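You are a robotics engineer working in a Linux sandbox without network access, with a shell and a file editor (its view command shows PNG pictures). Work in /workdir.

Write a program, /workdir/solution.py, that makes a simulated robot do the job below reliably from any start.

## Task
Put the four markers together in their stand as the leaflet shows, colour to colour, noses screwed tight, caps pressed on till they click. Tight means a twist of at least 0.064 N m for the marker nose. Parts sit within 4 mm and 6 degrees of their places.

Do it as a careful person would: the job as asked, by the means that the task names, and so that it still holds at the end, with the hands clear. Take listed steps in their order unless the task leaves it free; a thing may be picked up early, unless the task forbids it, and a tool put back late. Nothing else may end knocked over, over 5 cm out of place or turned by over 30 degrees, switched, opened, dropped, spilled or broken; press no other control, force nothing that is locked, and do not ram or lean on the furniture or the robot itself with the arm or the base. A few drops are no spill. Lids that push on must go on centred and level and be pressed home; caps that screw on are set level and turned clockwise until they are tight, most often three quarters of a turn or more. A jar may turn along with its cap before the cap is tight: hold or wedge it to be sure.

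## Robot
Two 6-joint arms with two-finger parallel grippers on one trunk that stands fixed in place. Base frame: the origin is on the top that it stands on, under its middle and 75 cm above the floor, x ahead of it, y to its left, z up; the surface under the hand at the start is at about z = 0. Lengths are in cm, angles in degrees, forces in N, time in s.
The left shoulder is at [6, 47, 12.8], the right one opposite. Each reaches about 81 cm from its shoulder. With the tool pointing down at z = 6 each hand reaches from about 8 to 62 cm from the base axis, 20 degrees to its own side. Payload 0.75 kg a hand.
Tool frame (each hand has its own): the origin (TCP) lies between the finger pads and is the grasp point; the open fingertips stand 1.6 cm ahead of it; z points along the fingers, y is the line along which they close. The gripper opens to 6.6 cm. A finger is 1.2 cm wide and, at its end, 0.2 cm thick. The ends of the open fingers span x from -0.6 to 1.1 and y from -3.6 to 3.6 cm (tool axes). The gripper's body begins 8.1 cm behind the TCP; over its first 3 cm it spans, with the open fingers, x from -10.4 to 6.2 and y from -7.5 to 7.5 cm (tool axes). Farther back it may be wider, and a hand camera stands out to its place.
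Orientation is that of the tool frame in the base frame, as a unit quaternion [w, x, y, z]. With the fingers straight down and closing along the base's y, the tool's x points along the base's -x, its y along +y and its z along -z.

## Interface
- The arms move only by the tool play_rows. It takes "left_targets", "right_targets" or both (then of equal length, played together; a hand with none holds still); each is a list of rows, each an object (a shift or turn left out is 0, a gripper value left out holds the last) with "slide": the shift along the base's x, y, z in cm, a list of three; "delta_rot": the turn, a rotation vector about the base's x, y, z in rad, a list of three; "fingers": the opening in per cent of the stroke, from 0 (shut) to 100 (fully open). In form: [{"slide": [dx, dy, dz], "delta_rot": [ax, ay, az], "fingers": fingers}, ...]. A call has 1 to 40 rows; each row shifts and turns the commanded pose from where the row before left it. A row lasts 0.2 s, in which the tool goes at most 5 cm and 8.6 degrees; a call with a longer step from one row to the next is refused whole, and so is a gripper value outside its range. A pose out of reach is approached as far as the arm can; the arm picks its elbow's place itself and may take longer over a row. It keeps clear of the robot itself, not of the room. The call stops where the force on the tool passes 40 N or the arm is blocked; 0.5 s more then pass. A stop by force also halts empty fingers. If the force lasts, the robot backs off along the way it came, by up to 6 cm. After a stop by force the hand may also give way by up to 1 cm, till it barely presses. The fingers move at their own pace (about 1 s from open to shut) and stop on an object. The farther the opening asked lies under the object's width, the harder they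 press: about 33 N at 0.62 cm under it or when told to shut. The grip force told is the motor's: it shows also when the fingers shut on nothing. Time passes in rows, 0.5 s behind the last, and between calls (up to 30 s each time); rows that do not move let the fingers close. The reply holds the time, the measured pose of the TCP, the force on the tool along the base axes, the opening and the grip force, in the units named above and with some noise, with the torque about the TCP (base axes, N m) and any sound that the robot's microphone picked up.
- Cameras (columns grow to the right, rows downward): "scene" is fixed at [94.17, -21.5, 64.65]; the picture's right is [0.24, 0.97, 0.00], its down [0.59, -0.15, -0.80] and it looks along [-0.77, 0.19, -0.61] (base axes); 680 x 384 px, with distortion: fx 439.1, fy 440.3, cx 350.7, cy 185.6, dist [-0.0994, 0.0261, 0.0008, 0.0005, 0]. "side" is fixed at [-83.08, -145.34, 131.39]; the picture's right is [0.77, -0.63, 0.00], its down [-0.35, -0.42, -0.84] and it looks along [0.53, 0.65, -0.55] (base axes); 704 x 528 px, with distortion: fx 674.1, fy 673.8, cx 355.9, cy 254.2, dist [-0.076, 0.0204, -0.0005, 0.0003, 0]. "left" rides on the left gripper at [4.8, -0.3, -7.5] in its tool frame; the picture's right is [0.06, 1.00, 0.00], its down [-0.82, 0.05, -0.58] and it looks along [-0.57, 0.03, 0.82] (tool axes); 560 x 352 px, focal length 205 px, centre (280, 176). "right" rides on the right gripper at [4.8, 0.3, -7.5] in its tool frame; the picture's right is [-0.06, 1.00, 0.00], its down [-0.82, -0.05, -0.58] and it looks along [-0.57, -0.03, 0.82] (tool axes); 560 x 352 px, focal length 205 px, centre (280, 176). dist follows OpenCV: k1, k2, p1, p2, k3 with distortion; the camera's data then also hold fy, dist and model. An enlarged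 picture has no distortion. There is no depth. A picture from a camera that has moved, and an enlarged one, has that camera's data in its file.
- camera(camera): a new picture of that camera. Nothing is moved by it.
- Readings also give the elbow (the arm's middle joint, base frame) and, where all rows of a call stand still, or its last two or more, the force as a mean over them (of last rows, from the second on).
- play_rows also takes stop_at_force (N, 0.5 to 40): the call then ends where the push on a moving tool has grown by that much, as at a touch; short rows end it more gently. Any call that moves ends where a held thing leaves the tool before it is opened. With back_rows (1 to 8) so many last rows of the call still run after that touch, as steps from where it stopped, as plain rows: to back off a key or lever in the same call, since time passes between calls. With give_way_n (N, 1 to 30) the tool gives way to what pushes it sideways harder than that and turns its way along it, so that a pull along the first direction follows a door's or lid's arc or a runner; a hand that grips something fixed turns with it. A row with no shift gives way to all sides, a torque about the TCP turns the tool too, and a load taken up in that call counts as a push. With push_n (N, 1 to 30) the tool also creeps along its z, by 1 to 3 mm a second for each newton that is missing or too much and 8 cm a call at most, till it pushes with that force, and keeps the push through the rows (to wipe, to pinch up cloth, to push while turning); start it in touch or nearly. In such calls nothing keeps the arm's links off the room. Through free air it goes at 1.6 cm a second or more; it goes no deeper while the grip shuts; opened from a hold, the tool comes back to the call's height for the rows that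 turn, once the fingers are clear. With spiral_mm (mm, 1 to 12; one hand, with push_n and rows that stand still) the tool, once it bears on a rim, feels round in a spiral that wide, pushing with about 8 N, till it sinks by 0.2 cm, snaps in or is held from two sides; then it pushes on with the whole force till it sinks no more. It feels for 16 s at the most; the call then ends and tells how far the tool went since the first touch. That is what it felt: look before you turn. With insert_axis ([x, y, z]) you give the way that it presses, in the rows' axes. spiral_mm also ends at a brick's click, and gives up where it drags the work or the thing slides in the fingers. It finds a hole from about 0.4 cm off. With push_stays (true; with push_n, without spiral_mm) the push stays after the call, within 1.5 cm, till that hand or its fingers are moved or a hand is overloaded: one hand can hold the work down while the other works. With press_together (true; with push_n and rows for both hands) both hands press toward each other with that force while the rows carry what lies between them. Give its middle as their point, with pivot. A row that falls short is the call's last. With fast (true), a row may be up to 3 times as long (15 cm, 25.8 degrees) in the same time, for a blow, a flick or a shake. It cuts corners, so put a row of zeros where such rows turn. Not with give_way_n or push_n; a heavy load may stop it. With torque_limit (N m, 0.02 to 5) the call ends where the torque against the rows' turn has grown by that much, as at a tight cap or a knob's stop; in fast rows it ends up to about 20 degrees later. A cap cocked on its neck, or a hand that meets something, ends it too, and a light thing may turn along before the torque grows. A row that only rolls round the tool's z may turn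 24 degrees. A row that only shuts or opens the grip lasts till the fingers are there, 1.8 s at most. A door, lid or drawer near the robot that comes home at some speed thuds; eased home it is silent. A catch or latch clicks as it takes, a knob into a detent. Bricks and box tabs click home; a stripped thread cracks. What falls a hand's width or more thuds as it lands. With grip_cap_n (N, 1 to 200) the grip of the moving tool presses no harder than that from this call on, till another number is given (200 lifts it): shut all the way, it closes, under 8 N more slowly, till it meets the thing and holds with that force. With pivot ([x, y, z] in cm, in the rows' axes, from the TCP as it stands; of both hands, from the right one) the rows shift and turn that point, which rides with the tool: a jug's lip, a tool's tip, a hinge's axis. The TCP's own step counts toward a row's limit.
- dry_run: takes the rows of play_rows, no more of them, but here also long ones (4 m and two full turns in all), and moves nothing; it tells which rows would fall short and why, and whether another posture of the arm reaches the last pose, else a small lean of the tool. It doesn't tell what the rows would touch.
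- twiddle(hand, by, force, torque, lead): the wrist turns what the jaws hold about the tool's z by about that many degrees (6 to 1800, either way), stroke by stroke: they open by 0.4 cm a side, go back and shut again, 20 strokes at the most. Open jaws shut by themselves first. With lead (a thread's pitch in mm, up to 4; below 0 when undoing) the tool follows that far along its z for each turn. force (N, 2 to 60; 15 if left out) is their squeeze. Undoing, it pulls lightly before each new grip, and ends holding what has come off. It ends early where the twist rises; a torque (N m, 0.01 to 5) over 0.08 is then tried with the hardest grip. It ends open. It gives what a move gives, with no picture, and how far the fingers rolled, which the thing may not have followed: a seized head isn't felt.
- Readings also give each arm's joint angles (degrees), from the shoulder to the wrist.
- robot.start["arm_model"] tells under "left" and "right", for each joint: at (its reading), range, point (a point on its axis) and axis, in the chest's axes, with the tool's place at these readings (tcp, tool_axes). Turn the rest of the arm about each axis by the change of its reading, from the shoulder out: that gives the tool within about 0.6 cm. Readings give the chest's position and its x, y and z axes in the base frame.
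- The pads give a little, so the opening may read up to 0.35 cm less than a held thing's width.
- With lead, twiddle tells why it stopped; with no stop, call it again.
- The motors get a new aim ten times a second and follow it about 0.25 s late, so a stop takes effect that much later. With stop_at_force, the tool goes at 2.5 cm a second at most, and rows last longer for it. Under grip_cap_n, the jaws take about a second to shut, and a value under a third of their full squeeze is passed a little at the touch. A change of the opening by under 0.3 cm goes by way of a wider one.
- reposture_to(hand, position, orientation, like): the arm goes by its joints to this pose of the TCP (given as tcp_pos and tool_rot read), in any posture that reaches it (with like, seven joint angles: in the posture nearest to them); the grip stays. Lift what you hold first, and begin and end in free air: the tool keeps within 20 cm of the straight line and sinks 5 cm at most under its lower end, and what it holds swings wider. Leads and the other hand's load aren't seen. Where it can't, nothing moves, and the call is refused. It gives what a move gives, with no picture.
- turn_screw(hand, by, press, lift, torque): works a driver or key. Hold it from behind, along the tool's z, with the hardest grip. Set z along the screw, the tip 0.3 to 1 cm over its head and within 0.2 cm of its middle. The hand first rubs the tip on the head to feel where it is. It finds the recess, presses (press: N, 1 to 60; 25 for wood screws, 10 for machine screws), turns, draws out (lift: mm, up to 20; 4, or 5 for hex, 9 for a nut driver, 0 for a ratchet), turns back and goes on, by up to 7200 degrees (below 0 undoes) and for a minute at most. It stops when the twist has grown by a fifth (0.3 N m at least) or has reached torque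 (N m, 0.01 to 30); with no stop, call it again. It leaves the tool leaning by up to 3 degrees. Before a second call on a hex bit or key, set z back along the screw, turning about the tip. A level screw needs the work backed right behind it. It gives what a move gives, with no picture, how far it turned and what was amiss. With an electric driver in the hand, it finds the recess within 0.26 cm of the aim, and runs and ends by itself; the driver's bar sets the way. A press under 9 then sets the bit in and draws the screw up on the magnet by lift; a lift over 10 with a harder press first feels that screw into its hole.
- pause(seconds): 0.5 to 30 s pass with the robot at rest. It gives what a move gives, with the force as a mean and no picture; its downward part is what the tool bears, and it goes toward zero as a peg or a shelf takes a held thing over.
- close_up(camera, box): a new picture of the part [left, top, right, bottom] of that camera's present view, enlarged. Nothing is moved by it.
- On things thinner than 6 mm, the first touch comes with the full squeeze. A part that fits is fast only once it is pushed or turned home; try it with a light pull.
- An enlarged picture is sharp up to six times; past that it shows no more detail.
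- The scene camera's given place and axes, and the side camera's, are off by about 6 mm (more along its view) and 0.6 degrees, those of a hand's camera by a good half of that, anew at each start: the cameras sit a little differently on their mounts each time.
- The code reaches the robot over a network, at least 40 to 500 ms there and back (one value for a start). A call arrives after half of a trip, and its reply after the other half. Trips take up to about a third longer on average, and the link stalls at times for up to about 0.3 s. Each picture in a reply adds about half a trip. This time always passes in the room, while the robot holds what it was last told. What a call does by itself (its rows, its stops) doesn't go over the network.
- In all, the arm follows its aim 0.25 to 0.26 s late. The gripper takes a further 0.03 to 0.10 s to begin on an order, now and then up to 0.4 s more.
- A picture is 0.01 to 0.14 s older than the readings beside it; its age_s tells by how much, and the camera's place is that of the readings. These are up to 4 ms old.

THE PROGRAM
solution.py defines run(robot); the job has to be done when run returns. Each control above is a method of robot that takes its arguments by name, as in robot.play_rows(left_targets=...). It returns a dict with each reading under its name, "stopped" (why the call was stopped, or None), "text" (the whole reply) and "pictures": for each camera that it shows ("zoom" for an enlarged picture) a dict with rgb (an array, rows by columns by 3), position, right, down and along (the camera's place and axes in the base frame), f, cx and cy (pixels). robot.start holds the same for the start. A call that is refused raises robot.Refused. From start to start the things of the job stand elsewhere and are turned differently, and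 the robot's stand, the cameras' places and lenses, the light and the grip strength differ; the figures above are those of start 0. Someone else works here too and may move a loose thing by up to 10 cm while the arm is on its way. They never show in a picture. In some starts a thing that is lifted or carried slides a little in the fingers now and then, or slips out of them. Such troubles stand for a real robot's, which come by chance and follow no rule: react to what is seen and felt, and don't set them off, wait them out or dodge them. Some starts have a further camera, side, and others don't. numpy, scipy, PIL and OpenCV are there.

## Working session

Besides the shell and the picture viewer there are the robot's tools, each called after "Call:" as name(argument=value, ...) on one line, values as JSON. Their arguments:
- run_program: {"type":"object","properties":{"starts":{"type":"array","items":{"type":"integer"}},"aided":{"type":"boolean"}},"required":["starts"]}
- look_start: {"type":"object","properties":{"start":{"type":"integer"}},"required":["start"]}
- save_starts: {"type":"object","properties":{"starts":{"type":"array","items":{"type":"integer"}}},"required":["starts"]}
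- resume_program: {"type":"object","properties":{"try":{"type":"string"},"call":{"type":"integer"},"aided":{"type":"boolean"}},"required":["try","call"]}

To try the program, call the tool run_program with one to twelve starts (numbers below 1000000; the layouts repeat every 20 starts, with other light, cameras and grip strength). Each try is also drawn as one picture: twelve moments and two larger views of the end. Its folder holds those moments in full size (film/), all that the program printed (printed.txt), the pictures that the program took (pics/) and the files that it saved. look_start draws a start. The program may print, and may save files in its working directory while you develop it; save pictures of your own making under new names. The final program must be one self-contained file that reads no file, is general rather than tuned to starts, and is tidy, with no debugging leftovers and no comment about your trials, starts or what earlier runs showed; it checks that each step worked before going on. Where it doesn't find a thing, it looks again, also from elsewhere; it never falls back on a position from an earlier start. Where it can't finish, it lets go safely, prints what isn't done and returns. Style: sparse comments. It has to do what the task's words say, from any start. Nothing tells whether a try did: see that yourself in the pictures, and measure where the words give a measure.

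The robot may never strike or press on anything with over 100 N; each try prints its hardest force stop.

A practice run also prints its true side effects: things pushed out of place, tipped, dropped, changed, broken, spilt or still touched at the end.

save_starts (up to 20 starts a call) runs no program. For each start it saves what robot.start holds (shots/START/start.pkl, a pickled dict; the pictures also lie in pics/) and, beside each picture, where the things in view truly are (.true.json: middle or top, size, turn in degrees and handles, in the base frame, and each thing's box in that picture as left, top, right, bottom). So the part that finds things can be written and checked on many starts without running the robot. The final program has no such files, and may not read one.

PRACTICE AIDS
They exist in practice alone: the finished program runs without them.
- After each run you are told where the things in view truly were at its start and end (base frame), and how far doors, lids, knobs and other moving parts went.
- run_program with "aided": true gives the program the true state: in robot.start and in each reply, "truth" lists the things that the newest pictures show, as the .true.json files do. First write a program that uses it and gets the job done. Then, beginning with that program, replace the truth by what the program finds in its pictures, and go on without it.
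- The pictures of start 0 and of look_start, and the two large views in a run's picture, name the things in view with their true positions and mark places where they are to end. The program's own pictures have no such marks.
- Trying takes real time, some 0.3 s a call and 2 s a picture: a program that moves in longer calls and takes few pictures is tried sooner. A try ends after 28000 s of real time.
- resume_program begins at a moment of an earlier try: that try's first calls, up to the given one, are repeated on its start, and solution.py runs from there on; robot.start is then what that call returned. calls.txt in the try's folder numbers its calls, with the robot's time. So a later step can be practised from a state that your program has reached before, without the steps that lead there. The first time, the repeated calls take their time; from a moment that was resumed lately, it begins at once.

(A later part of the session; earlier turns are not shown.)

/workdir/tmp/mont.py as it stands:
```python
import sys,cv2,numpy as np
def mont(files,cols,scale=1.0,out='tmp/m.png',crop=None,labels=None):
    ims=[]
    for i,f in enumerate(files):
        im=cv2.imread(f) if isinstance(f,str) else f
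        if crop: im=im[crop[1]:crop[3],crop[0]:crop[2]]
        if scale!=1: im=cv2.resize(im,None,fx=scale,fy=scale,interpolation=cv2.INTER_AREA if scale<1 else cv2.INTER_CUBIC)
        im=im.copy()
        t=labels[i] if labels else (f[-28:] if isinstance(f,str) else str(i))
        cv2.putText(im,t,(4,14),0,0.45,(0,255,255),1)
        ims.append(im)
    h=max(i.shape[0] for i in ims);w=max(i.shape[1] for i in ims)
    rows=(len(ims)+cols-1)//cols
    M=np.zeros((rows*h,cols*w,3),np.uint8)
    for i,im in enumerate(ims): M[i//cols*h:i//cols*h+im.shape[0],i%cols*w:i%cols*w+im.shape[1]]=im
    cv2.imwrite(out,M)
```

View /workdir/tmp/m1.png

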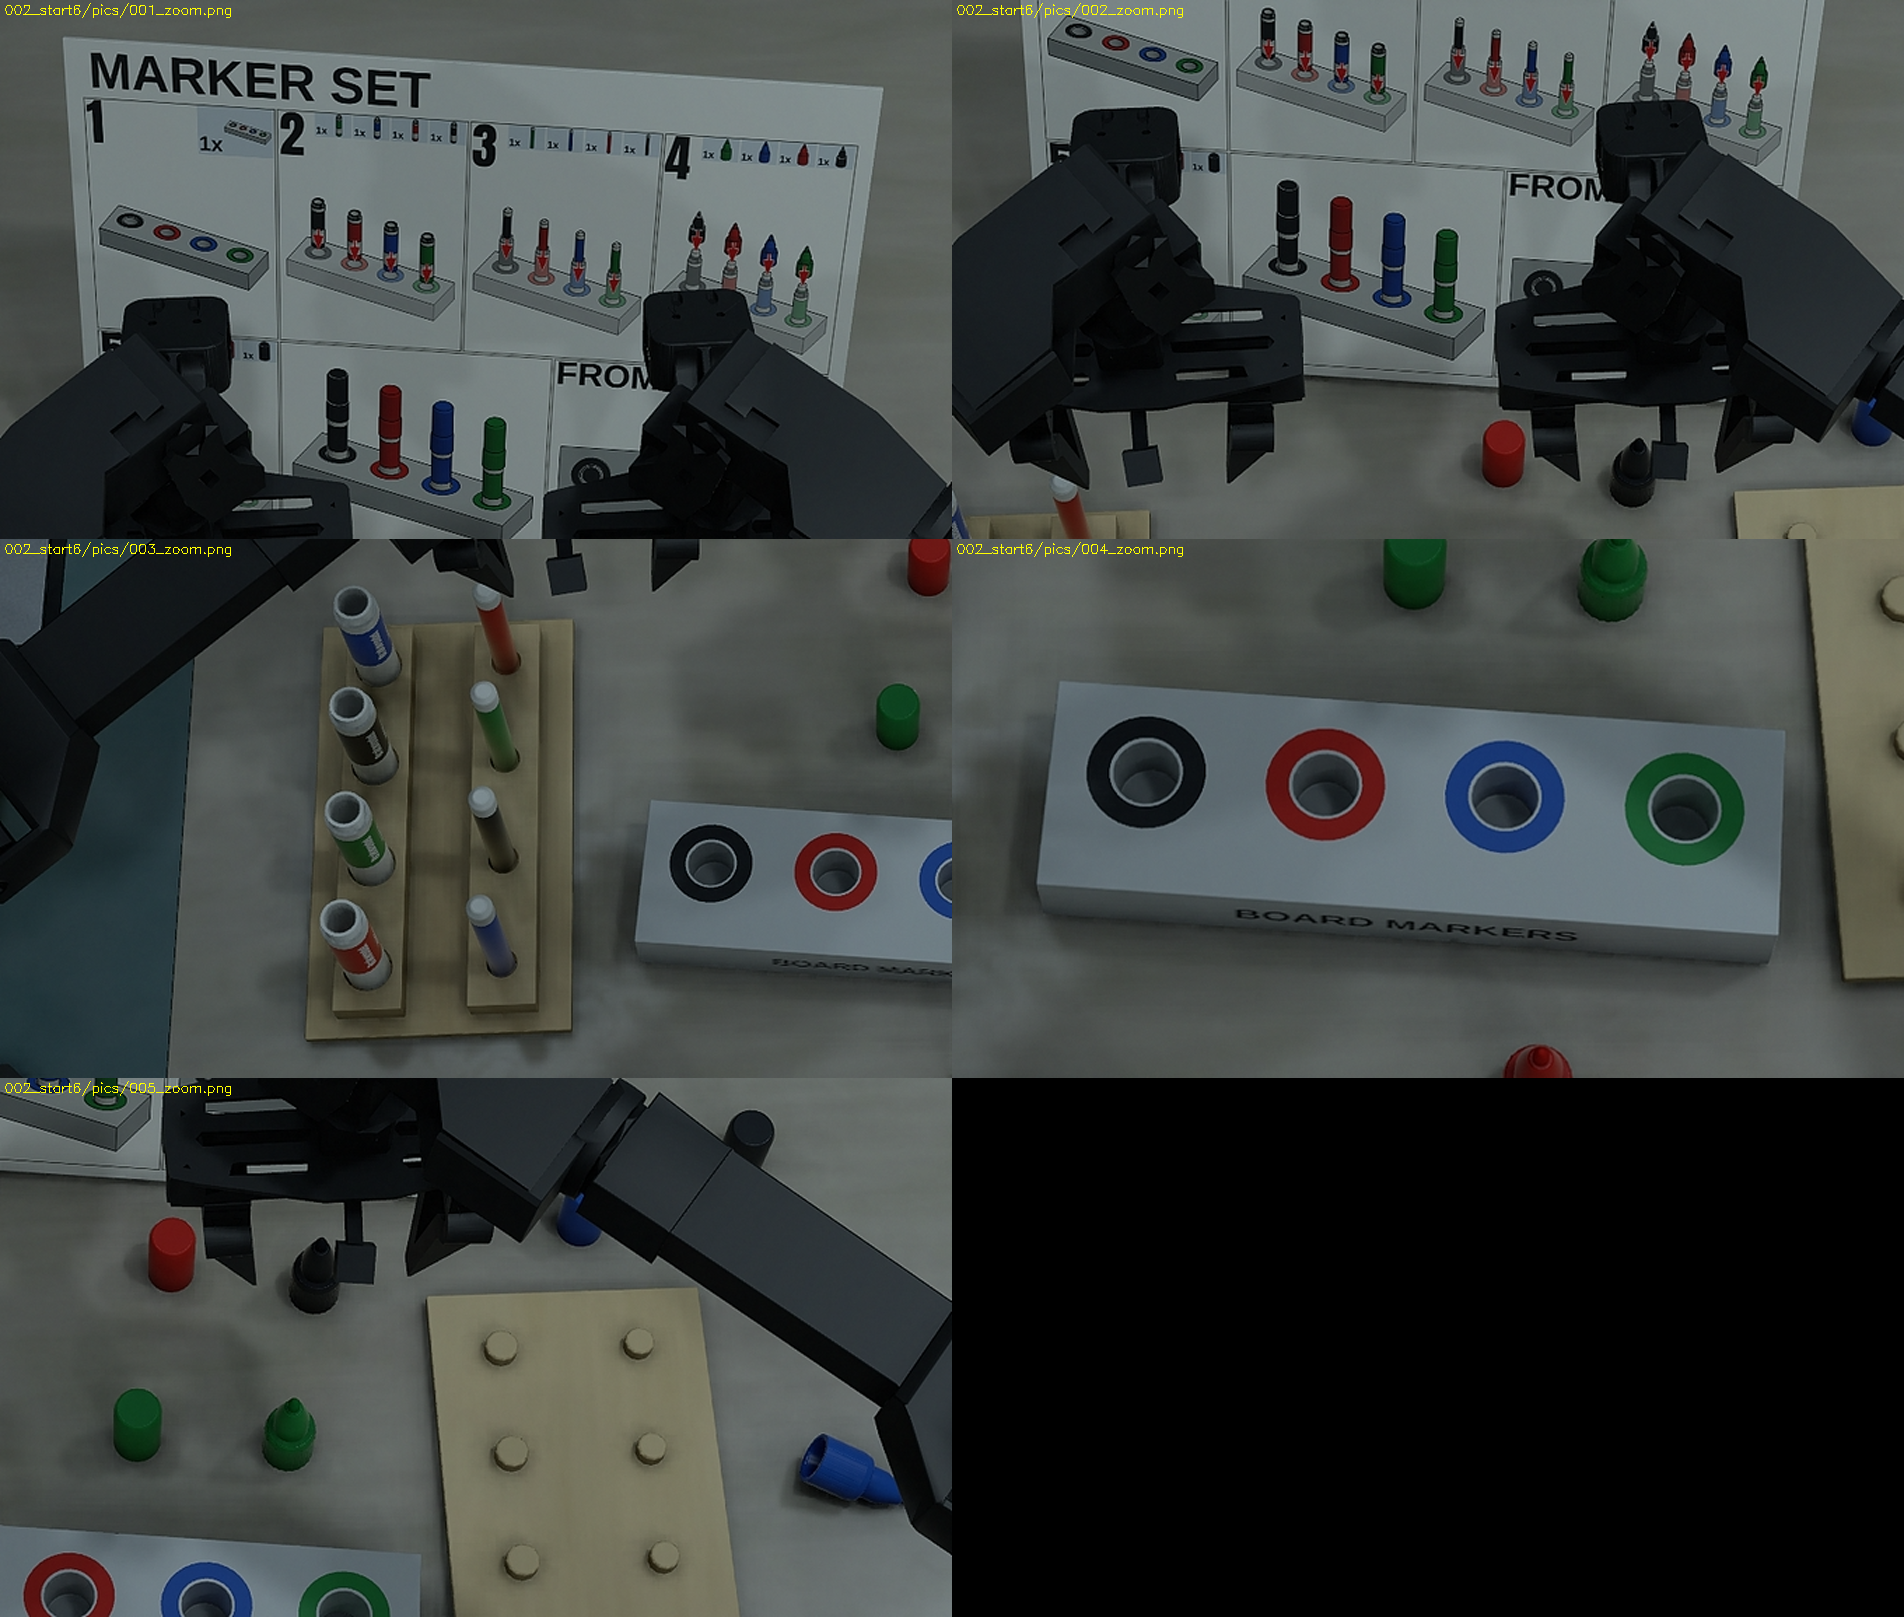

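View /workdir/runs/002_start6/film.png

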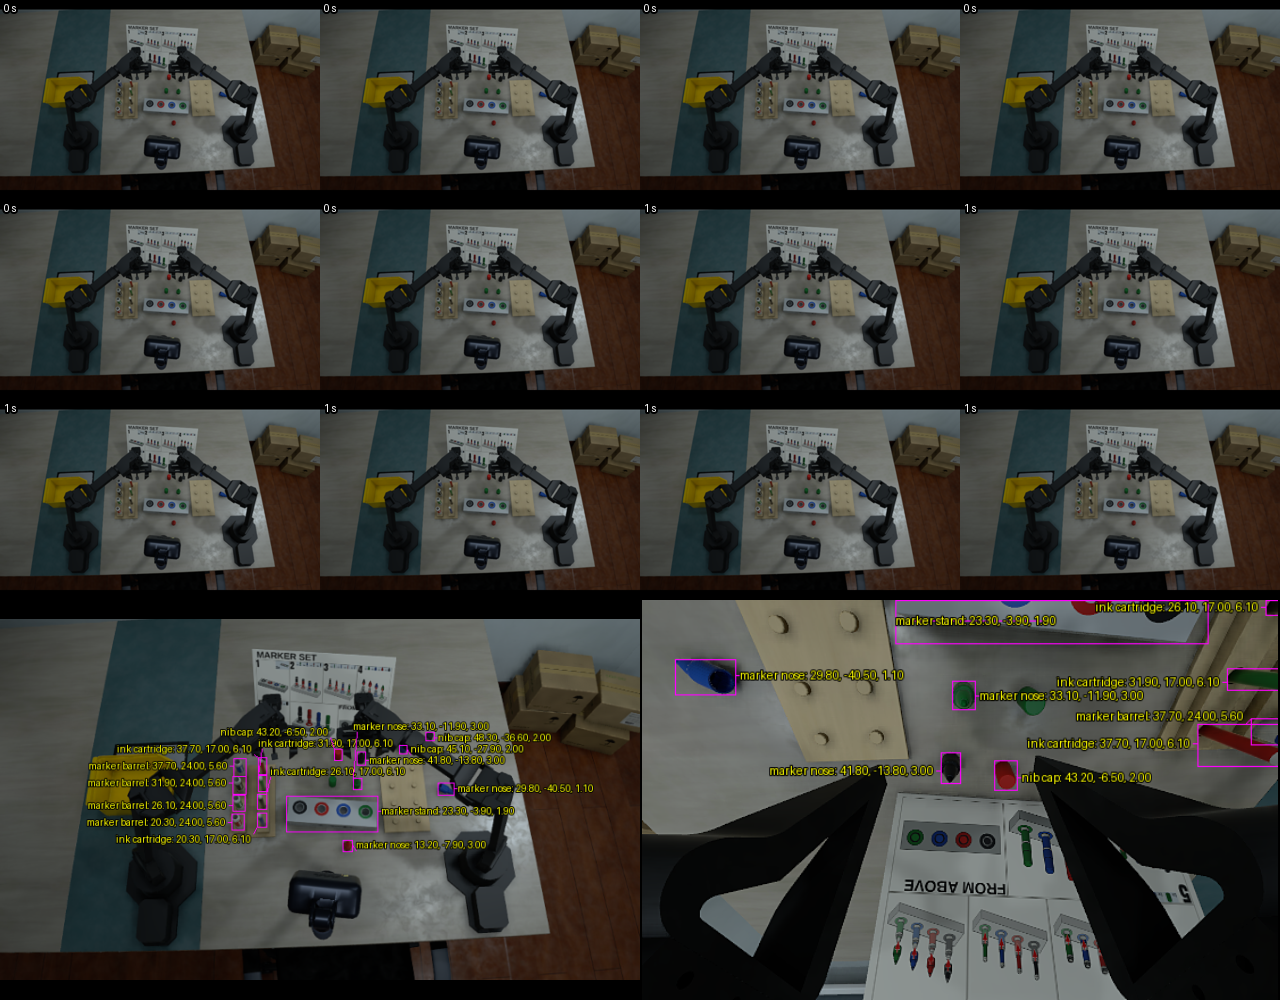

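```bash
cd /workdir; cat > solution.py <<'E'
import numpy as np, time
from scipy.spatial.transform import Rotation as Ro
def R_of(q): return Ro.from_quat([q[1],q[2],q[3],q[0]]).as_matrix()
DOWN=np.diag([-1.,1,-1])
def ori(yaw=0,pitch=0):
    return Ro.from_euler('z',yaw,degrees=True).as_matrix()@Ro.from_euler('y',-pitch,degrees=True).as_matrix()@DOWN
class Arm:
    def __init__(s,robot,side):
        s.robot=robot;s.side=side
        s.p=np.array(robot.start[side+'_tcp_pos']);s.R=R_of(robot.start[side+'_tool_rot'])
    def go(s,p,R=None,step=2.5,**kw):
        R=s.R if R is None else R
        d=np.array(p,float)-s.p; w=Ro.from_matrix(R@s.R.T).as_rotvec()
        n=int(max(1,np.ceil(np.linalg.norm(d)/step),np.ceil(np.linalg.norm(w)/0.12)))
        r=s.robot.play_rows(**{s.side+'_targets':[{'slide':list(d/n),'delta_rot':list(w/n)}]*n},**kw)
        s.p=np.array(p,float);s.R=R
        print('go',s.side,np.round(p,2),'err',np.round(np.array(r[s.side+'_tcp_pos'])-s.p,2),np.round(np.degrees(Ro.from_matrix(R_of(r[s.side+'_tool_rot'])@R.T).as_rotvec()),2),r['stopped'],r['clock'],list(r['pictures']),r[s.side+'_force'])
        return r
def run(robot):
    print([a for a in dir(robot) if not a.startswith('_')])
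    L=Arm(robot,'left');R=Arm(robot,'right')
    r=R.go([25,-30,25],ori())
    print(r['text']);print(r.keys())
    r=L.go([33,3,25],ori(0,25))
    r=robot.camera(camera='left');print(r['text'])
    robot.close_up(camera='left',box=[140,90,420,266])
    r=L.go([23.3,2,12],ori())
    robot.camera(camera='left')
    robot.close_up(camera='left',box=[200,40,360,140])
    for k in range(4):
        r=L.go(L.p+[0.1,0,0])
    for k in range(4):
        r=L.go(L.p+[-0.1,0,0])
    for k in range(3):
        r=L.go(L.p)
    for k in range(4):
        r=L.go(L.p+[0,0.2,0])
    for k in range(4):
        r=L.go(L.p+[0,0,0.2])
    L.go([23.3,2,20])
    L.go([26.1,20.5,20])
    robot.camera(camera='left')
    L.go([26.1,20.5,15])
    robot.camera(camera='left')
    robot.close_up(camera='left',box=[180,30,420,180])
    R.go([33,-7,10],ori())
    robot.camera(camera='right')
    robot.close_up(camera='right',box=[160,30,400,180])
    R.go([33,-7,20],ori())
    R.go([29.8,-40.5,20],ori())
    R.go([29.8,-40.5,7],ori(0))
    robot.camera(camera='right')
    robot.close_up(camera='right',box=[200,50,360,150])
    R.go([29.8,-40.5,7],ori(60))
    robot.camera(camera='right')
    robot.close_up(camera='right',box=[200,50,360,150])
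    print(robot.dry_run(right_targets=[{'slide':[0,0,0],'delta_rot':[0,-1.5,0]}])['text'])
E
```

```text
(no output)
```

Call:
run_program(starts=[6], aided=true)

```text
start 6: the program ran to its end; ended at 40 s after 44 calls; force stops 0; side effects: none; picture: runs/003_start6/film.png
truly, at the start (base frame, cm): marker stand middle [23.3, -3.9, 1.9], turned -96.0 degrees; marker barrel middle [31.9, 24.0, 5.6], turned -90.0 degrees; ink cartridge middle [26.1, 17.0, 6.1], turned -90.0 degrees; marker barrel middle [20.3, 24.0, 5.6], turned -90.0 degrees; ink cartridge middle [37.7, 17.0, 6.1], turned -90.0 degrees; marker barrel middle [37.7, 24.0, 5.6], turned -90.0 degrees; ink cartridge middle [20.3, 17.0, 6.1], turned -90.0 degrees; marker barrel middle [26.1, 24.0, 5.6], turned -90.0 degrees; ink cartridge middle [31.9, 17.0, 6.1], turned -90.0 degrees; marker nose middle [41.8, -13.8, 3.0], turned 173.0 degrees; nib cap middle [48.3, -36.6, 2.0], turned 0.0 degrees; marker nose middle [13.2, -7.9, 3.0], turned 14.0 degrees; nib cap middle [43.2, -6.5, 2.0], turned -45.0 degrees; marker nose middle [29.8, -40.5, 1.1], turned -8.0 degrees; nib cap middle [45.1, -27.9, 2.0], turned -146.0 degrees; marker nose middle [33.1, -11.9, 3.0], turned -113.0 degrees
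truly, at the end (base frame, cm): marker stand middle [23.3, -3.9, 1.9], turned -96.0 degrees; marker barrel middle [31.9, 24.0, 5.6], turned -90.0 degrees; ink cartridge middle [26.1, 17.0, 6.1], turned -90.0 degrees; marker barrel middle [20.3, 24.0, 5.6], turned -90.0 degrees; ink cartridge middle [37.7, 17.0, 6.1], turned -90.0 degrees; marker barrel middle [37.7, 24.0, 5.6], turned -90.0 degrees; ink cartridge middle [20.3, 17.0, 6.1], turned -90.0 degrees; marker barrel middle [26.1, 24.0, 5.6], turned -90.0 degrees; ink cartridge middle [31.9, 17.0, 6.1], turned -90.0 degrees; marker nose middle [41.8, -13.8, 3.0], turned 173.0 degrees; nib cap middle [48.3, -36.6, 2.0], turned 0.0 degrees; marker nose middle [13.2, -7.9, 3.0], turned 14.0 degrees; nib cap middle [43.2, -6.5, 2.0], turned -45.0 degrees; marker nose middle [29.8, -40.5, 1.1], turned -8.0 degrees; nib cap middle [45.1, -27.9, 2.0], turned -146.0 degrees; marker nose middle [33.1, -11.9, 3.0], turned -113.0 degrees
7, -0.1]
go left [23.6  2.  12. ] err [-0.03  0.26  0.22] [-0.34 -0.34  0.34] None 10.4 [] [0.1, 1.2, 0.7]
go left [23.5  2.  12. ] err [0.07 0.26 0.21] [-0.23 -0.34  0.34] None 11.2 [] [-0.3, -0.5, 0.0]
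go left [23.4  2.  12. ] err [0.17 0.26 0.2 ] [-0.34 -0.34  0.34] None 12.0 [] [0.6, -1.3, 0.6]
go left [23.3  2.  12. ] err [0.15 0.21 0.14] [-0.34 -0.34  0.34] None 12.8 [] [1.2, -2.1, 0.6]
go left [23.3  2.  12. ] err [0.14 0.22 0.13] [-0.23 -0.34  0.34] None 13.6 [] [1.0, -2.2, 1.7]
go left [23.3  2.  12. ] err [0.13 0.22 0.11] [-0.23 -0.34  0.34] None 14.4 [] [1.3, -2.4, 1.2]
go left [23.3  2.  12. ] err [0.13 0.23 0.1 ] [-0.23 -0.34  0.34] None 15.3 [] [0.6, -2.9, 1.0]
go left [23.3  2.2 12. ] err [ 0.06  0.19 -0.12] [ 0.11 -0.23  0.34] None 16.1 [] [-0.1, -3.6, 0.8]
go left [23.3  2.4 12. ] err [ 0.02  0.13 -0.43] [ 0.34 -0.11  0.23] None 17.1 [] [1.7, -4.4, 0.7]
go left [23.3  2.6 12. ] err [-0.07  0.14 -0.76] [0.69 0.11 0.23] None 17.9 [] [2.6, -6.7, 0.4]
go left [23.3  2.8 12. ] err [-0.11  0.12 -0.8 ] [0.8  0.11 0.23] None 18.7 [] [3.3, -6.8, 0.1]
go left [23.3  2.8 12.2] err [-0.06  0.15 -0.97] [0.8  0.11 0.34] None 19.5 [] [1.2, -4.1, -0.8]
go left [23.3  2.8 12.4] err [-0.1   0.23 -1.17] [1.03 0.23 0.34] None 20.3 [] [0.8, -2.4, -1.6]
go left [23.3  2.8 12.6] err [-0.13  0.31 -1.25] [1.26 0.34 0.23] None 21.1 [] [0.6, -0.8, -3.5]
go left [23.3  2.8 12.8] err [-0.12  0.26 -1.21] [1.26 0.34 0.23] None 22.0 [] [0.0, -0.8, -2.7]
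go left [23.3  2.  20. ] err [ 0.08  0.14 -0.18] [ 0.11 -0.23  0.34] None 23.2 [] [-1.8, 5.1, -1.9]
go left [26.1 20.5 20. ] err [ 0.02 -0.1   0.08] [0.11 0.   0.  ] None 25.4 [] [2.7, -3.3, 1.4]
go left [26.1 20.5 15. ] err [-0.06  0.05  0.67] [-0.8  -0.69  0.  ] None 26.6 [] [-0.6, 0.1, 2.2]
go right [33 -7 10] err [-0.23 -0.39  0.14] [ 0.11  0.23 -0.11] None 30.0 [] [-2.6, -4.4, -1.0]
go right [33 -7 20] err [-0.02 -0.08 -1.14] [-0.8   0.69 -0.11] None 31.7 [] [-0.3, -0.5, -2.5]
go right [ 29.8 -40.5  20. ] err [0.04 0.04 0.49] [ 0.57 -0.11 -0.23] None 35.1 [] [2.9, 1.0, 0.2]
go right [ 29.8 -40.5   7. ] err [-0.05  0.    0.85] [ 0.8  -0.46  0.  ] None 37.0 [] [0.7, 0.6, 2.9]
go right [ 29.8 -40.5   7. ] err [-0.31 -0.07  0.5 ] [ 0.82  0.87 -0.51] None 39.7 [] [-2.9, -1.1, -0.3]
right hand would fall short: row 1 (row 1: the arm would meet the robot's body; short by 0.0 cm and 23.0 degrees; no clear posture reaches the last pose from here; it does with the tool turned by [-1.0, 7.0, -13.0] degrees about the base axes)
```

```bash
cd /workdir; d=$(ls -d runs/* | tail -1); cat $d/printed.txt | cut -c1-420; ls $d/pics
```

```text
['Refused', 'start']
go right [ 25 -30  25] err [0.21 0.16 0.49] [ 0.34 -0.11 -0.23] None 2.2 [] [2.8, 2.4, 1.5]
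clock: 2.2
left_tcp_pos: [33.53, 10.96, 22.32]
left_tool_rot: [-0.003, 0.003, 1.0, 0.005]
left_force: [1.5, -3.7, 1.0]
left_ft_torque: [0.04, 0.09, -0.02]
left_width: 6.63
left_gripper_force: 0.0
left_joint angles: [52.6, 19.9, 0.0, 63.8, 0.0, 97.1, 52.3]
left_elbow: [15.64, 34.43, 39.26]
right_tcp_pos: [25.21, -29.84, 25.49]
right_tool_rot: [0.001, 0.002, 1.0, 0.003]
right_force: [2.8, 2.4, 1.5]
right_ft_torque: [0.01, -0.09, 0.0]
right_width: 6.6
right_gripper_force: 0.2
right_joint angles: [41.6, -19.2, 0.0, 104.7, 0.3, 94.2, 41.8]
right_elbow: [2.88, -49.7, 43.05]
right joints allow a turn about the tool's z of: [130.0, -210.0]
chest position: [-0.01, -0.0, 12.78]
chest axes: [[1.0, 0.0, 0.0], [0.0, 1.0, 0.0], [0.0, 0.0, 1.0]]
dict_keys(['stopped', 'text', 'clock', 'left_tcp_pos', 'left_tool_rot', 'left_force', 'left_ft_torque', 'left_width', 'left_gripper_force', 'left_joint angles', 'left_elbow', 'right_tcp_pos', 'right_tool_rot', 'right_force', 'right_ft_torque', 'right_width', 'right_gripper_force', 'right_joint angles', 'right_elbow', "right joints allow a turn about the tool's z of", 'chest position', 'chest axes', 'truth', 'pictures
go left [33  3 25] err [-0.44  0.3  -0.09] [ 0.01  0.29 -0.58] None 3.7 [] [-2.9, 6.3, -2.1]
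taken
go left [23.3  2.  12. ] err [0.08 0.16 0.67] [-0.57 -0.57  0.34] None 6.0 [] [0.7, -1.0, 2.3]
go left [23.4  2.  12. ] err [-0.07  0.17  0.55] [-0.57 -0.46  0.23] None 7.1 [] [-0.1, 0.3, 1.1]
go left [23.5  2.  12. ] err [-0.15  0.18  0.47] [-0.46 -0.34  0.23] None 7.9 [] [0.0, 2.2, 0.4]
go left [23.6  2.  12. ] err [-0.2   0.2   0.45] [-0.46 -0.34  0.23] None 8.7 [] [-0.8, 2.7, 0.9]
go left [23.7  2.  12. ] err [-0.13  0.26  0.23] [-0.34 -0.34  0.34] None 9.6 [] [-2.2, 3.7, -0.1]
go left [23.6  2.  12. ] err [-0.03  0.26  0.22] [-0.34 -0.34  0.34] None 10.4 [] [0.1, 1.2, 0.7]
go left [23.5  2.  12. ] err [0.07 0.26 0.21] [-0.23 -0.34  0.34] None 11.2 [] [-0.3, -0.5, 0.0]
go left [23.4  2.  12. ] err [0.17 0.26 0.2 ] [-0.34 -0.34  0.34] None 12.0 [] [0.6, -1.3, 0.6]
go left [23.3  2.  12. ] err [0.15 0.21 0.14] [-0.34 -0.34  0.34] None 12.8 [] [1.2, -2.1, 0.6]
go left [23.3  2.  12. ] err [0.14 0.22 0.13] [-0.23 -0.34  0.34] None 13.6 [] [1.0, -2.2, 1.7]
go left [23.3  2.  12. ] err [0.13 0.22 0.11] [-0.23 -0.34  0.34] None 14.4 [] [1.3, -2.4, 1.2]
go left [23.3  2.  12. ] err [0.13 0.23 0.1 ] [-0.23 -0.34  0.34] None 15.3 [] [0.6, -2.9, 1.0]
go left [23.3  2.2 12. ] err [ 0.06  0.19 -0.12] [ 0.11 -0.23  0.34] None 16.1 [] [-0.1, -3.6, 0.8]
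go left [23.3  2.4 12. ] err [ 0.02  0.13 -0.43] [ 0.34 -0.11  0.23] None 17.1 [] [1.7, -4.4, 0.7]
go left [23.3  2.6 12. ] err [-0.07  0.14 -0.76] [0.69 0.11 0.23] None 17.9 [] [2.6, -6.7, 0.4]
go left [23.3  2.8 12. ] err [-0.11  0.12 -0.8 ] [0.8  0.11 0.23] None 18.7 [] [3.3, -6.8, 0.1]
go left [23.3  2.8 12.2] err [-0.06  0.15 -0.97] [0.8  0.11 0.34] None 19.5 [] [1.2, -4.1, -0.8]
go left [23.3  2.8 12.4] err [-0.1   0.23 -1.17] [1.03 0.23 0.34] None 20.3 [] [0.8, -2.4, -1.6]
go left [23.3  2.8 12.6] err [-0.13  0.31 -1.25] [1.26 0.34 0.23] None 21.1 [] [0.6, -0.8, -3.5]
go left [23.3  2.8 12.8] err [-0.12  0.26 -1.21] [1.26 0.34 0.23] None 22.0 [] [0.0, -0.8, -2.7]
go left [23.3  2.  20. ] err [ 0.08  0.14 -0.18] [ 0.11 -0.23  0.34] None 23.2 [] [-1.8, 5.1, -1.9]
go left [26.1 20.5 20. ] err [ 0.02 -0.1   0.08] [0.11 0.   0.  ] None 25.4 [] [2.7, -3.3, 1.4]
go left [26.1 20.5 15. ] err [-0.06  0.05  0.67] [-0.8  -0.69  0.  ] None 26.6 [] [-0.6, 0.1, 2.2]
go right [33 -7 10] err [-0.23 -0.39  0.14] [ 0.11  0.23 -0.11] None 30.0 [] [-2.6, -4.4, -1.0]
go right [33 -7 20] err [-0.02 -0.08 -1.14] [-0.8   0.69 -0.11] None 31.7 [] [-0.3, -0.5, -2.5]
go right [ 29.8 -40.5  20. ] err [0.04 0.04 0.49] [ 0.57 -0.11 -0.23] None 35.1 [] [2.9, 1.0, 0.2]
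go right [ 29.8 -40.5   7. ] err [-0.05  0.    0.85] [ 0.8  -0.46  0.  ] None 37.0 [] [0.7, 0.6, 2.9]
go right [ 29.8 -40.5   7. ] err [-0.31 -0.07  0.5 ] [ 0.82  0.87 -0.51] None 39.7 [] [-2.9, -1.1, -0.3]
right hand would fall short: row 1 (row 1: the arm would meet the robot's body; short by 0.0 cm and 23.0 degrees; no clear posture reaches the last pose from here; it does with the tool turned by [-1.0, 7.0, -13.0] degrees about the base axes)
000_left.json
000_left.png
000_right.json
000_right.png
000_scene.json
000_scene.png
000_side.json
000_side.png
003_left.json
003_left.png
004_zoom.json
004_zoom.png
007_left.json
007_left.png
008_zoom.json
008_zoom.png
033_left.json
033_left.png
035_left.json
035_left.png
036_zoom.json
036_zoom.png
039_right.json
039_right.png
040_zoom.json
040_zoom.png
045_right.json
045_right.png
046_zoom.json
046_zoom.png
048_right.json
048_right.png
049_zoom.json
049_zoom.png
```

```bash
cd /workdir; python3 -c "
import sys,glob;sys.path.insert(0,'tmp')
from mont import *
f=sorted(glob.glob('runs/003_start6/pics/0*.png'))[4:];print(len(f))
mont(f,3,1.1,'tmp/m1.png')
"; cat runs/003_start6/pics/008_zoom.json
```

```text
13
{"position": [18.47, 1.82, 20.09], "right": [-0.0667, 0.9977, -0.0128], "down": [0.8106, 0.0617, 0.5824], "along": [0.5818, 0.0285, -0.8128], "f": 718.7, "cx": 280.0, "cy": 477.0, "age_s": 0.038}
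```

View /workdir/tmp/m1.png

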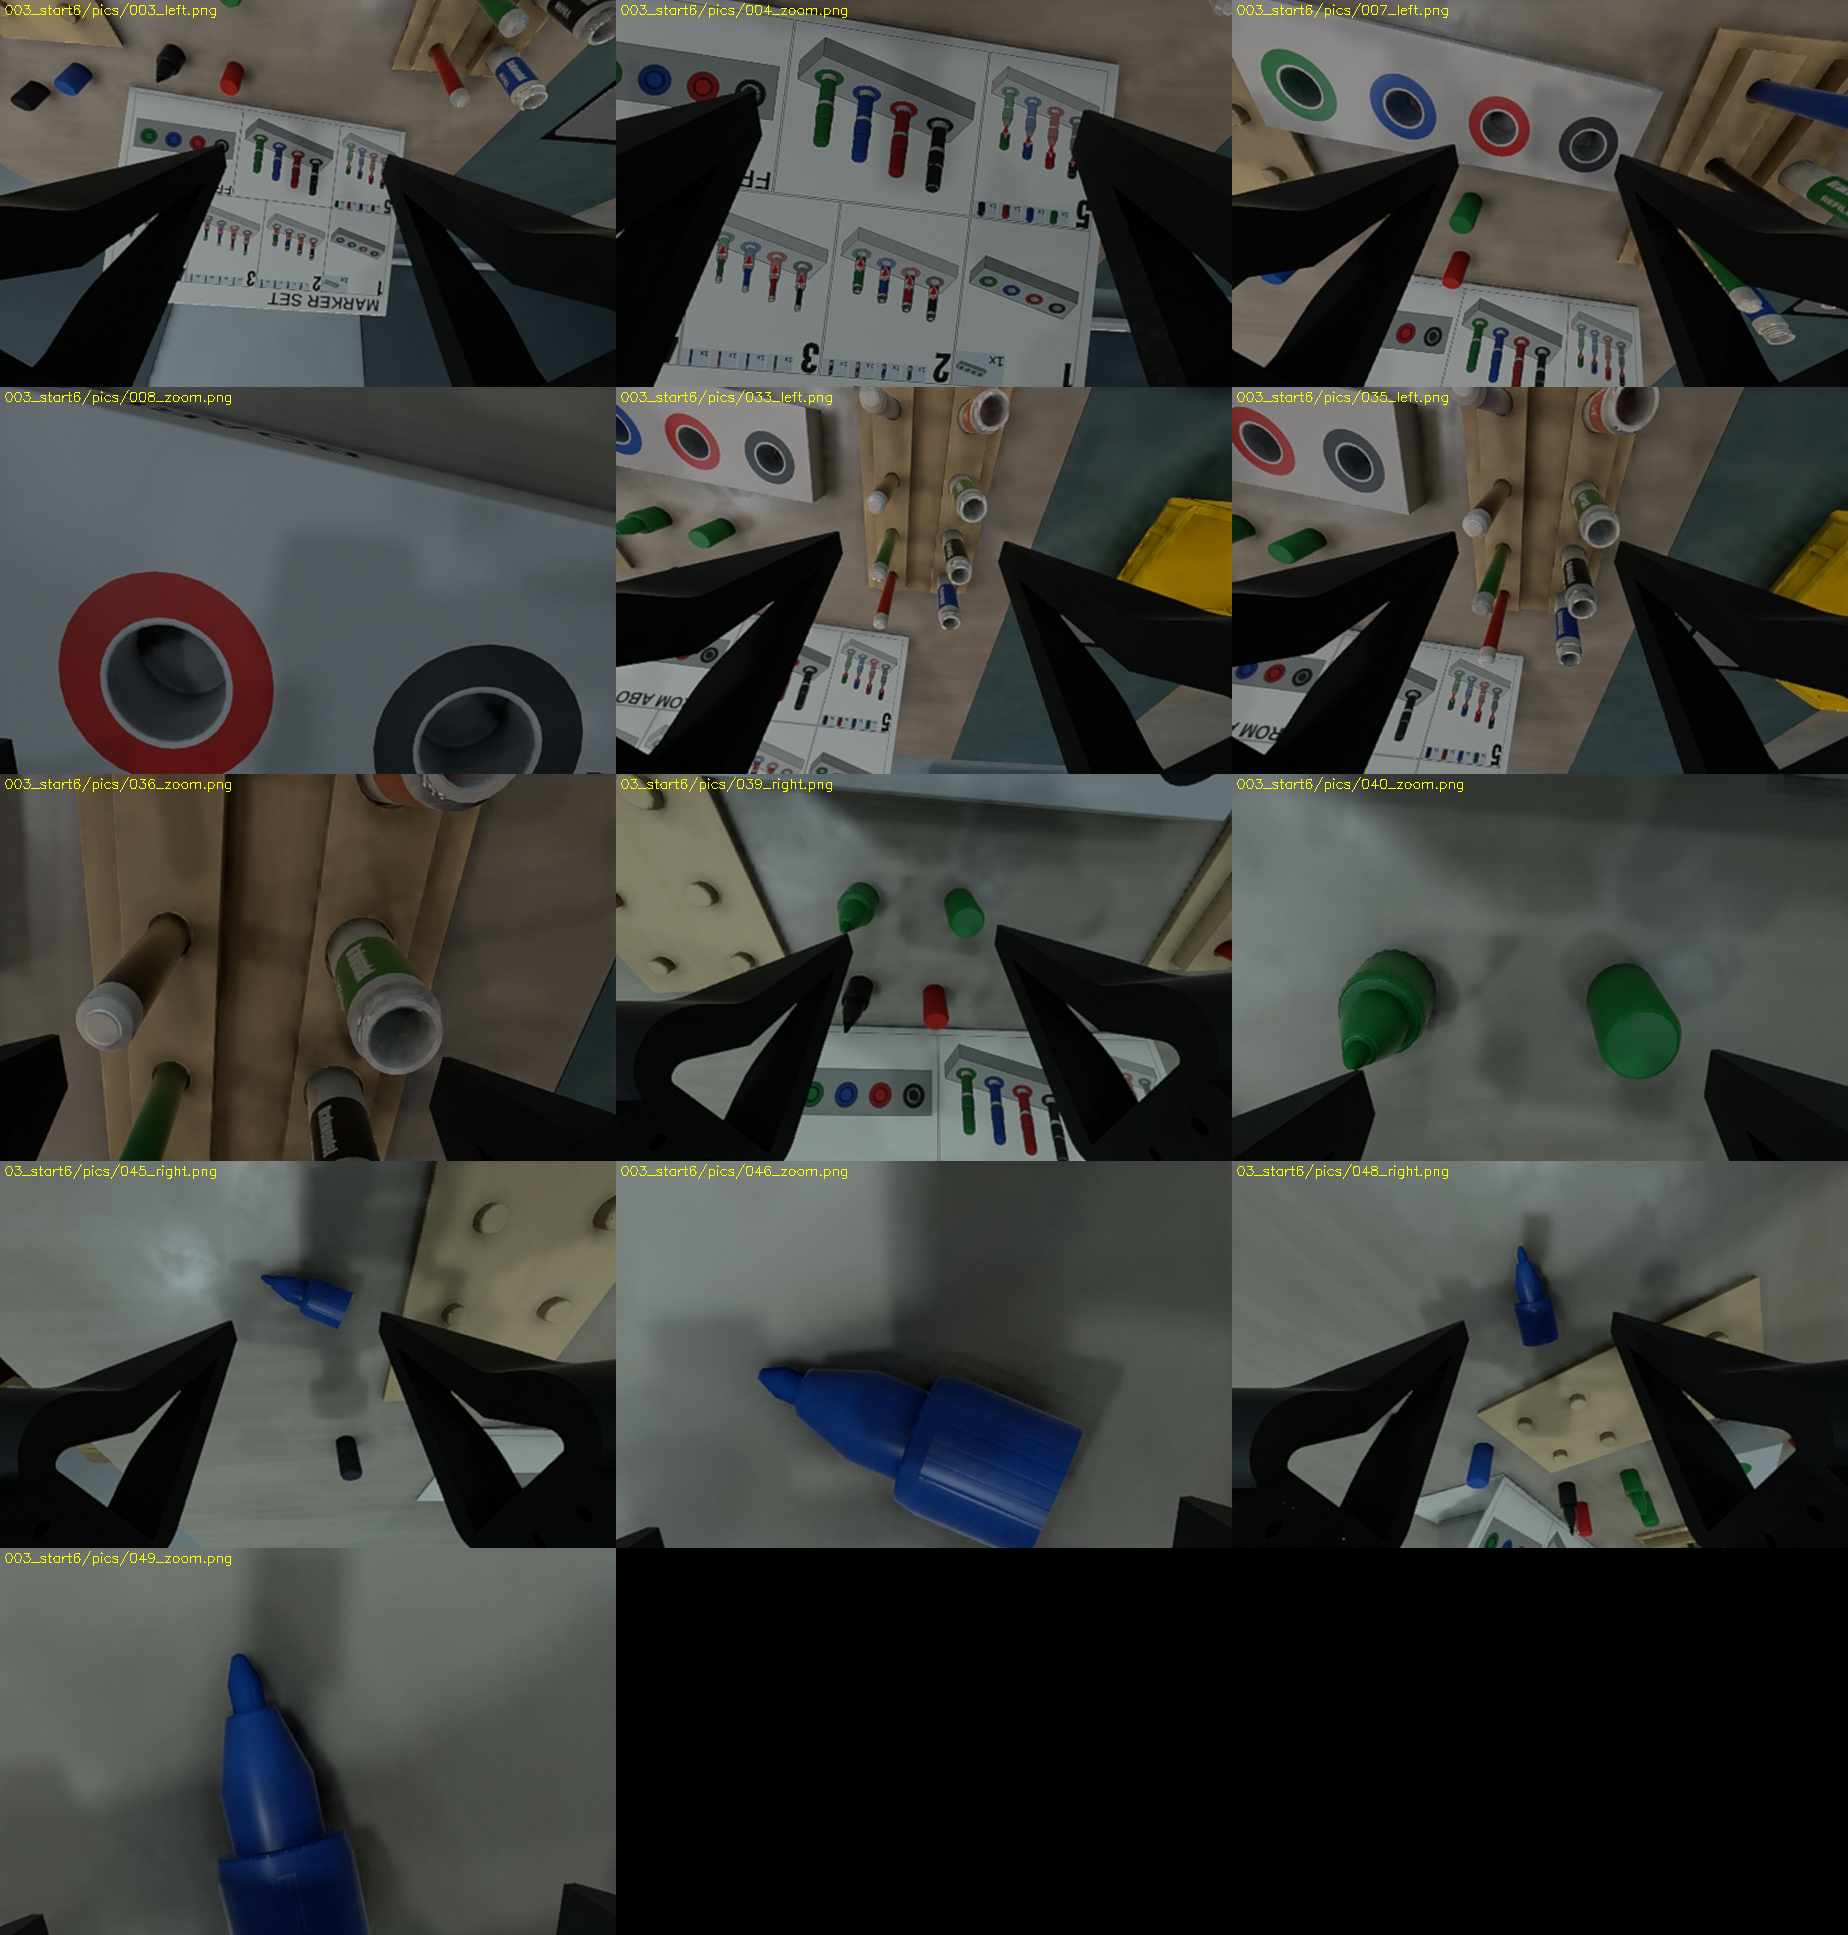

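```bash
cd /workdir; cat > solution.py <<'E'
import numpy as np, time, pickle
from scipy.spatial.transform import Rotation as Ro
def R_of(q): return Ro.from_quat([q[1],q[2],q[3],q[0]]).as_matrix()
DOWN=np.diag([-1.,1,-1])
LOG=[]
def ori(yaw=0,pitch=0):
    return Ro.from_euler('z',yaw,degrees=True).as_matrix()@Ro.from_euler('y',-pitch,degrees=True).as_matrix()@DOWN
class Arm:
    def __init__(s,robot,side):
        s.robot=robot;s.side=side
        s.p=np.array(robot.start[side+'_tcp_pos']);s.R=R_of(robot.start[side+'_tool_rot'])
    def go(s,p,R=None,step=3,still=2,**kw):
        R=s.R if R is None else R
        d=np.array(p,float)-s.p; w=Ro.from_matrix(R@s.R.T).as_rotvec()
        n=int(max(1,np.ceil(np.linalg.norm(d)/step),np.ceil(np.linalg.norm(w)/0.14)))
        r=s.robot.play_rows(**{s.side+'_targets':[{'slide':list(d/n),'delta_rot':list(w/n)}]*n+[{}]*still},**kw)
        s.p=np.array(p,float);s.R=R
        LOG.append(('go',s.side,s.p,s.R,r))
        if r['stopped']: print(r['stopped'])
        return r
def run(robot):
    t0=time.time()
    LOG.append(('start',robot.start))
    st=[t for t in robot.start['truth'] if t['name']=='marker stand'][0]
    c=np.array(st['centre'][:2])
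    L=Arm(robot,'left');R=Arm(robot,'right')
    rng=np.random.default_rng(1)
    L.go([25,32,28],ori(-40));R.go([25,-32,28],ori(40))
    LOG.append(('pic','scene',robot.camera(camera='scene')))
    for A,sg in((L,-1),(R,1)):
        for k in range(14):
            yaw=sg*55+rng.uniform(-85,85)
            z=rng.uniform(15,28)
            back=rng.uniform(0,0.45)*z
            p=c+rng.uniform(-5,5,2)-back*np.array([np.cos(np.radians(yaw)),np.sin(np.radians(yaw))])
            p[0]=max(p[0],18)
            A.go([*p,z],ori(yaw,rng.uniform(-10,5)))
            t=time.time()
            LOG.append(('pic',A.side,robot.camera(camera=A.side)))
            if k==0: print('pic time',time.time()-t)
        A.go([25,-32*sg,28],ori(40*sg))
    pickle.dump(LOG,open('log.pkl','wb'))
    print(time.time()-t0)
E
```

```text
(no output)
```

Call:
run_program(starts=[0,7,5], aided=true)

```text
start 0: the program ran to its end; ended at 95 s after 61 calls; force stops 0; side effects: none; picture: runs/004_start0/film.png
truly, at the start (base frame, cm): marker stand middle [27.9, 2.9, 1.9], turned -94.0 degrees; marker barrel middle [36.9, 29.0, 5.6], turned -90.0 degrees; ink cartridge middle [31.1, 22.0, 6.1], turned -90.0 degrees; marker barrel middle [25.3, 29.0, 5.6], turned -90.0 degrees; ink cartridge middle [42.7, 22.0, 6.1], turned -90.0 degrees; marker barrel middle [42.7, 29.0, 5.6], turned -90.0 degrees; ink cartridge middle [25.3, 22.0, 6.1], turned -90.0 degrees; marker barrel middle [31.1, 29.0, 5.6], turned -90.0 degrees; ink cartridge middle [36.9, 22.0, 6.1], turned -90.0 degrees; marker nose middle [20.1, -22.7, 3.0], turned -129.0 degrees; nib cap middle [18.1, -8.6, 2.0], turned -71.0 degrees; marker nose middle [19.5, 8.6, 3.0], turned 70.0 degrees; nib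 cap middle [41.3, -35.6, 2.0], turned -1.0 degrees; marker nose middle [46.6, -9.1, 3.0], turned -130.0 degrees; nib cap middle [14.2, -26.1, 2.0], turned -147.0 degrees; marker nose middle [29.4, -20.0, 3.8], turned -81.0 degrees
truly, at the end (base frame, cm): marker stand middle [27.9, 2.9, 1.9], turned -94.0 degrees; marker barrel middle [36.9, 29.0, 5.6], turned -90.0 degrees; ink cartridge middle [31.1, 22.0, 6.1], turned -90.0 degrees; marker barrel middle [25.3, 29.0, 5.6], turned -90.0 degrees; ink cartridge middle [42.7, 22.0, 6.1], turned -90.0 degrees; marker barrel middle [42.7, 29.0, 5.6], turned -90.0 degrees; ink cartridge middle [25.3, 22.0, 6.1], turned -90.0 degrees; marker barrel middle [31.1, 29.0, 5.6], turned -90.0 degrees; ink cartridge middle [36.9, 22.0, 6.1], turned -90.0 degrees; marker nose middle [20.1, -22.7, 3.0], turned -129.0 degrees; nib cap middle [18.1, -8.6, 2.0], turned -71.0 degrees; marker nose middle [19.5, 8.6, 3.0], turned 70.0 degrees; nib cap middle [41.3, -35.6, 2.0], turned -1.0 degrees; marker nose middle [46.6, -9.1, 3.0], turned -130.0 degrees; nib cap middle [14.2, -26.1, 2.0], turned -147.0 degrees; marker nose middle [29.4, -20.0, 3.8], turned -81.0 degrees
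pic time 1.2726175785064697
pic time 1.5962183475494385
103.49327039718628

start 7: the program ran to its end; ended at 91 s after 61 calls; force stops 0; side effects: none; picture: runs/004_start7/film.png
truly, at the start (base frame, cm): marker stand middle [33.9, -3.6, 1.9], turned -89.0 degrees; marker barrel middle [42.1, 24.1, 5.6], turned -90.0 degrees; ink cartridge middle [36.2, 17.1, 6.1], turned -90.0 degrees; marker barrel middle [30.5, 24.2, 5.6], turned -90.0 degrees; ink cartridge middle [47.8, 17.1, 6.1], turned -90.0 degrees; marker barrel middle [47.9, 24.1, 5.6], turned -90.0 degrees; ink cartridge middle [30.4, 17.2, 6.1], turned -90.0 degrees; marker barrel middle [36.3, 24.1, 5.6], turned -90.0 degrees; ink cartridge middle [42.0, 17.1, 6.1], turned -90.0 degrees; marker nose middle [24.4, -20.6, 3.0], turned 64.0 degrees; nib cap middle [34.6, -20.4, 2.8], turned -59.0 degrees; marker nose middle [22.5, 0.8, 3.0], turned 119.0 degrees; nib cap middle [44.8, -24.0, 2.8], turned -168.0 degrees; marker nose middle [55.6, -28.0, 3.0], turned 19.0 degrees; nib cap middle [42.9, -9.6, 2.0], turned -71.0 degrees; marker nose middle [22.6, -5.0, 3.0], turned -48.0 degrees
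truly, at the end (base frame, cm): marker stand middle [33.9, -3.6, 1.9], turned -89.0 degrees; marker barrel middle [42.1, 24.1, 5.6], turned -90.0 degrees; ink cartridge middle [36.2, 17.1, 6.1], turned -90.0 degrees; marker barrel middle [30.5, 24.2, 5.6], turned -90.0 degrees; ink cartridge middle [47.8, 17.1, 6.1], turned -90.0 degrees; marker barrel middle [47.9, 24.1, 5.6], turned -90.0 degrees; ink cartridge middle [30.4, 17.2, 6.1], turned -90.0 degrees; marker barrel middle [36.3, 24.1, 5.6], turned -90.0 degrees; ink cartridge middle [42.0, 17.1, 6.1], turned -90.0 degrees; marker nose middle [24.4, -20.6, 3.0], turned 64.0 degrees; nib cap middle [34.6, -20.4, 2.8], turned -59.0 degrees; marker nose middle [22.5, 0.8, 3.0], turned 119.0 degrees; nib cap middle [44.8, -24.0, 2.8], turned -168.0 degrees; marker nose middle [55.6, -28.0, 3.0], turned 19.0 degrees; nib cap middle [42.9, -9.6, 2.0], turned -71.0 degrees; marker nose middle [22.6, -5.0, 3.0], turned -48.0 degrees
pic time 1.2210612297058105
pic time 1.2522649765014648
104.50378823280334

start 5: the program ran to its end; ended at 96 s after 61 calls; force stops 0; side effects: none; picture: runs/004_start5/film.png
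truly, at the start (base frame, cm): marker stand middle [27.3, -4.3, 1.9], turned -180.0 degrees; marker barrel middle [36.9, 29.0, 5.6], turned -90.0 degrees; ink cartridge middle [31.1, 22.0, 6.1], turned -90.0 degrees; marker barrel middle [25.3, 29.0, 5.6], turned -90.0 degrees; ink cartridge middle [42.7, 22.0, 6.1], turned -90.0 degrees; marker barrel middle [42.7, 29.0, 5.6], turned -90.0 degrees; ink cartridge middle [25.3, 22.0, 6.1], turned -90.0 degrees; marker barrel middle [31.1, 29.0, 5.6], turned -90.0 degrees; ink cartridge middle [36.9, 22.0, 6.1], turned -90.0 degrees; marker nose middle [28.0, -27.5, 3.8], turned 179.0 degrees; nib cap middle [39.0, -23.8, 2.8], turned 110.0 degrees; marker nose middle [25.5, -34.2, 3.0], turned 3.0 degrees; nib cap middle [53.4, -30.6, 2.0], turned 179.0 degrees; marker nose middle [35.7, -30.9, 3.0], turned 28.0 degrees; nib cap middle [37.6, 13.0, 2.0], turned 148.0 degrees; marker nose middle [45.2, 0.1, 3.0], turned -46.0 degrees
truly, at the end (base frame, cm): marker stand middle [27.3, -4.3, 1.9], turned -180.0 degrees; marker barrel middle [36.9, 29.0, 5.6], turned -90.0 degrees; ink cartridge middle [31.1, 22.0, 6.1], turned -90.0 degrees; marker barrel middle [25.3, 29.0, 5.6], turned -90.0 degrees; ink cartridge middle [42.7, 22.0, 6.1], turned -90.0 degrees; marker barrel middle [42.7, 29.0, 5.6], turned -90.0 degrees; ink cartridge middle [25.3, 22.0, 6.1], turned -90.0 degrees; marker barrel middle [31.1, 29.0, 5.6], turned -90.0 degrees; ink cartridge middle [36.9, 22.0, 6.1], turned -90.0 degrees; marker nose middle [28.0, -27.5, 3.8], turned 179.0 degrees; nib cap middle [39.0, -23.8, 2.8], turned 110.0 degrees; marker nose middle [25.5, -34.2, 3.0], turned 3.0 degrees; nib cap middle [53.4, -30.6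, 2.0], turned 179.0 degrees; marker nose middle [35.7, -30.9, 3.0], turned 28.0 degrees; nib cap middle [37.6, 13.0, 2.0], turned 148.0 degrees; marker nose middle [45.2, 0.1, 3.0], turned -46.0 degrees
pic time 1.2810442447662354
pic time 1.4805612564086914
107.74275279045105
```

```bash
cd /workdir; ls runs runs/*7; tail -n 5 runs/00[456]*/printed.txt
```

```text
runs:
002_start6
003_start6
004_start0
004_start5
004_start7

runs/004_start7:
calls.txt
film
film.png
log.pkl
pics
printed.txt
solution.py
==> runs/004_start0/printed.txt <==
pic time 1.2726175785064697
pic time 1.5962183475494385
103.49327039718628

==> runs/004_start5/printed.txt <==
pic time 1.2810442447662354
pic time 1.4805612564086914
107.74275279045105

==> runs/004_start7/printed.txt <==
pic time 1.2210612297058105
pic time 1.2522649765014648
104.50378823280334
```

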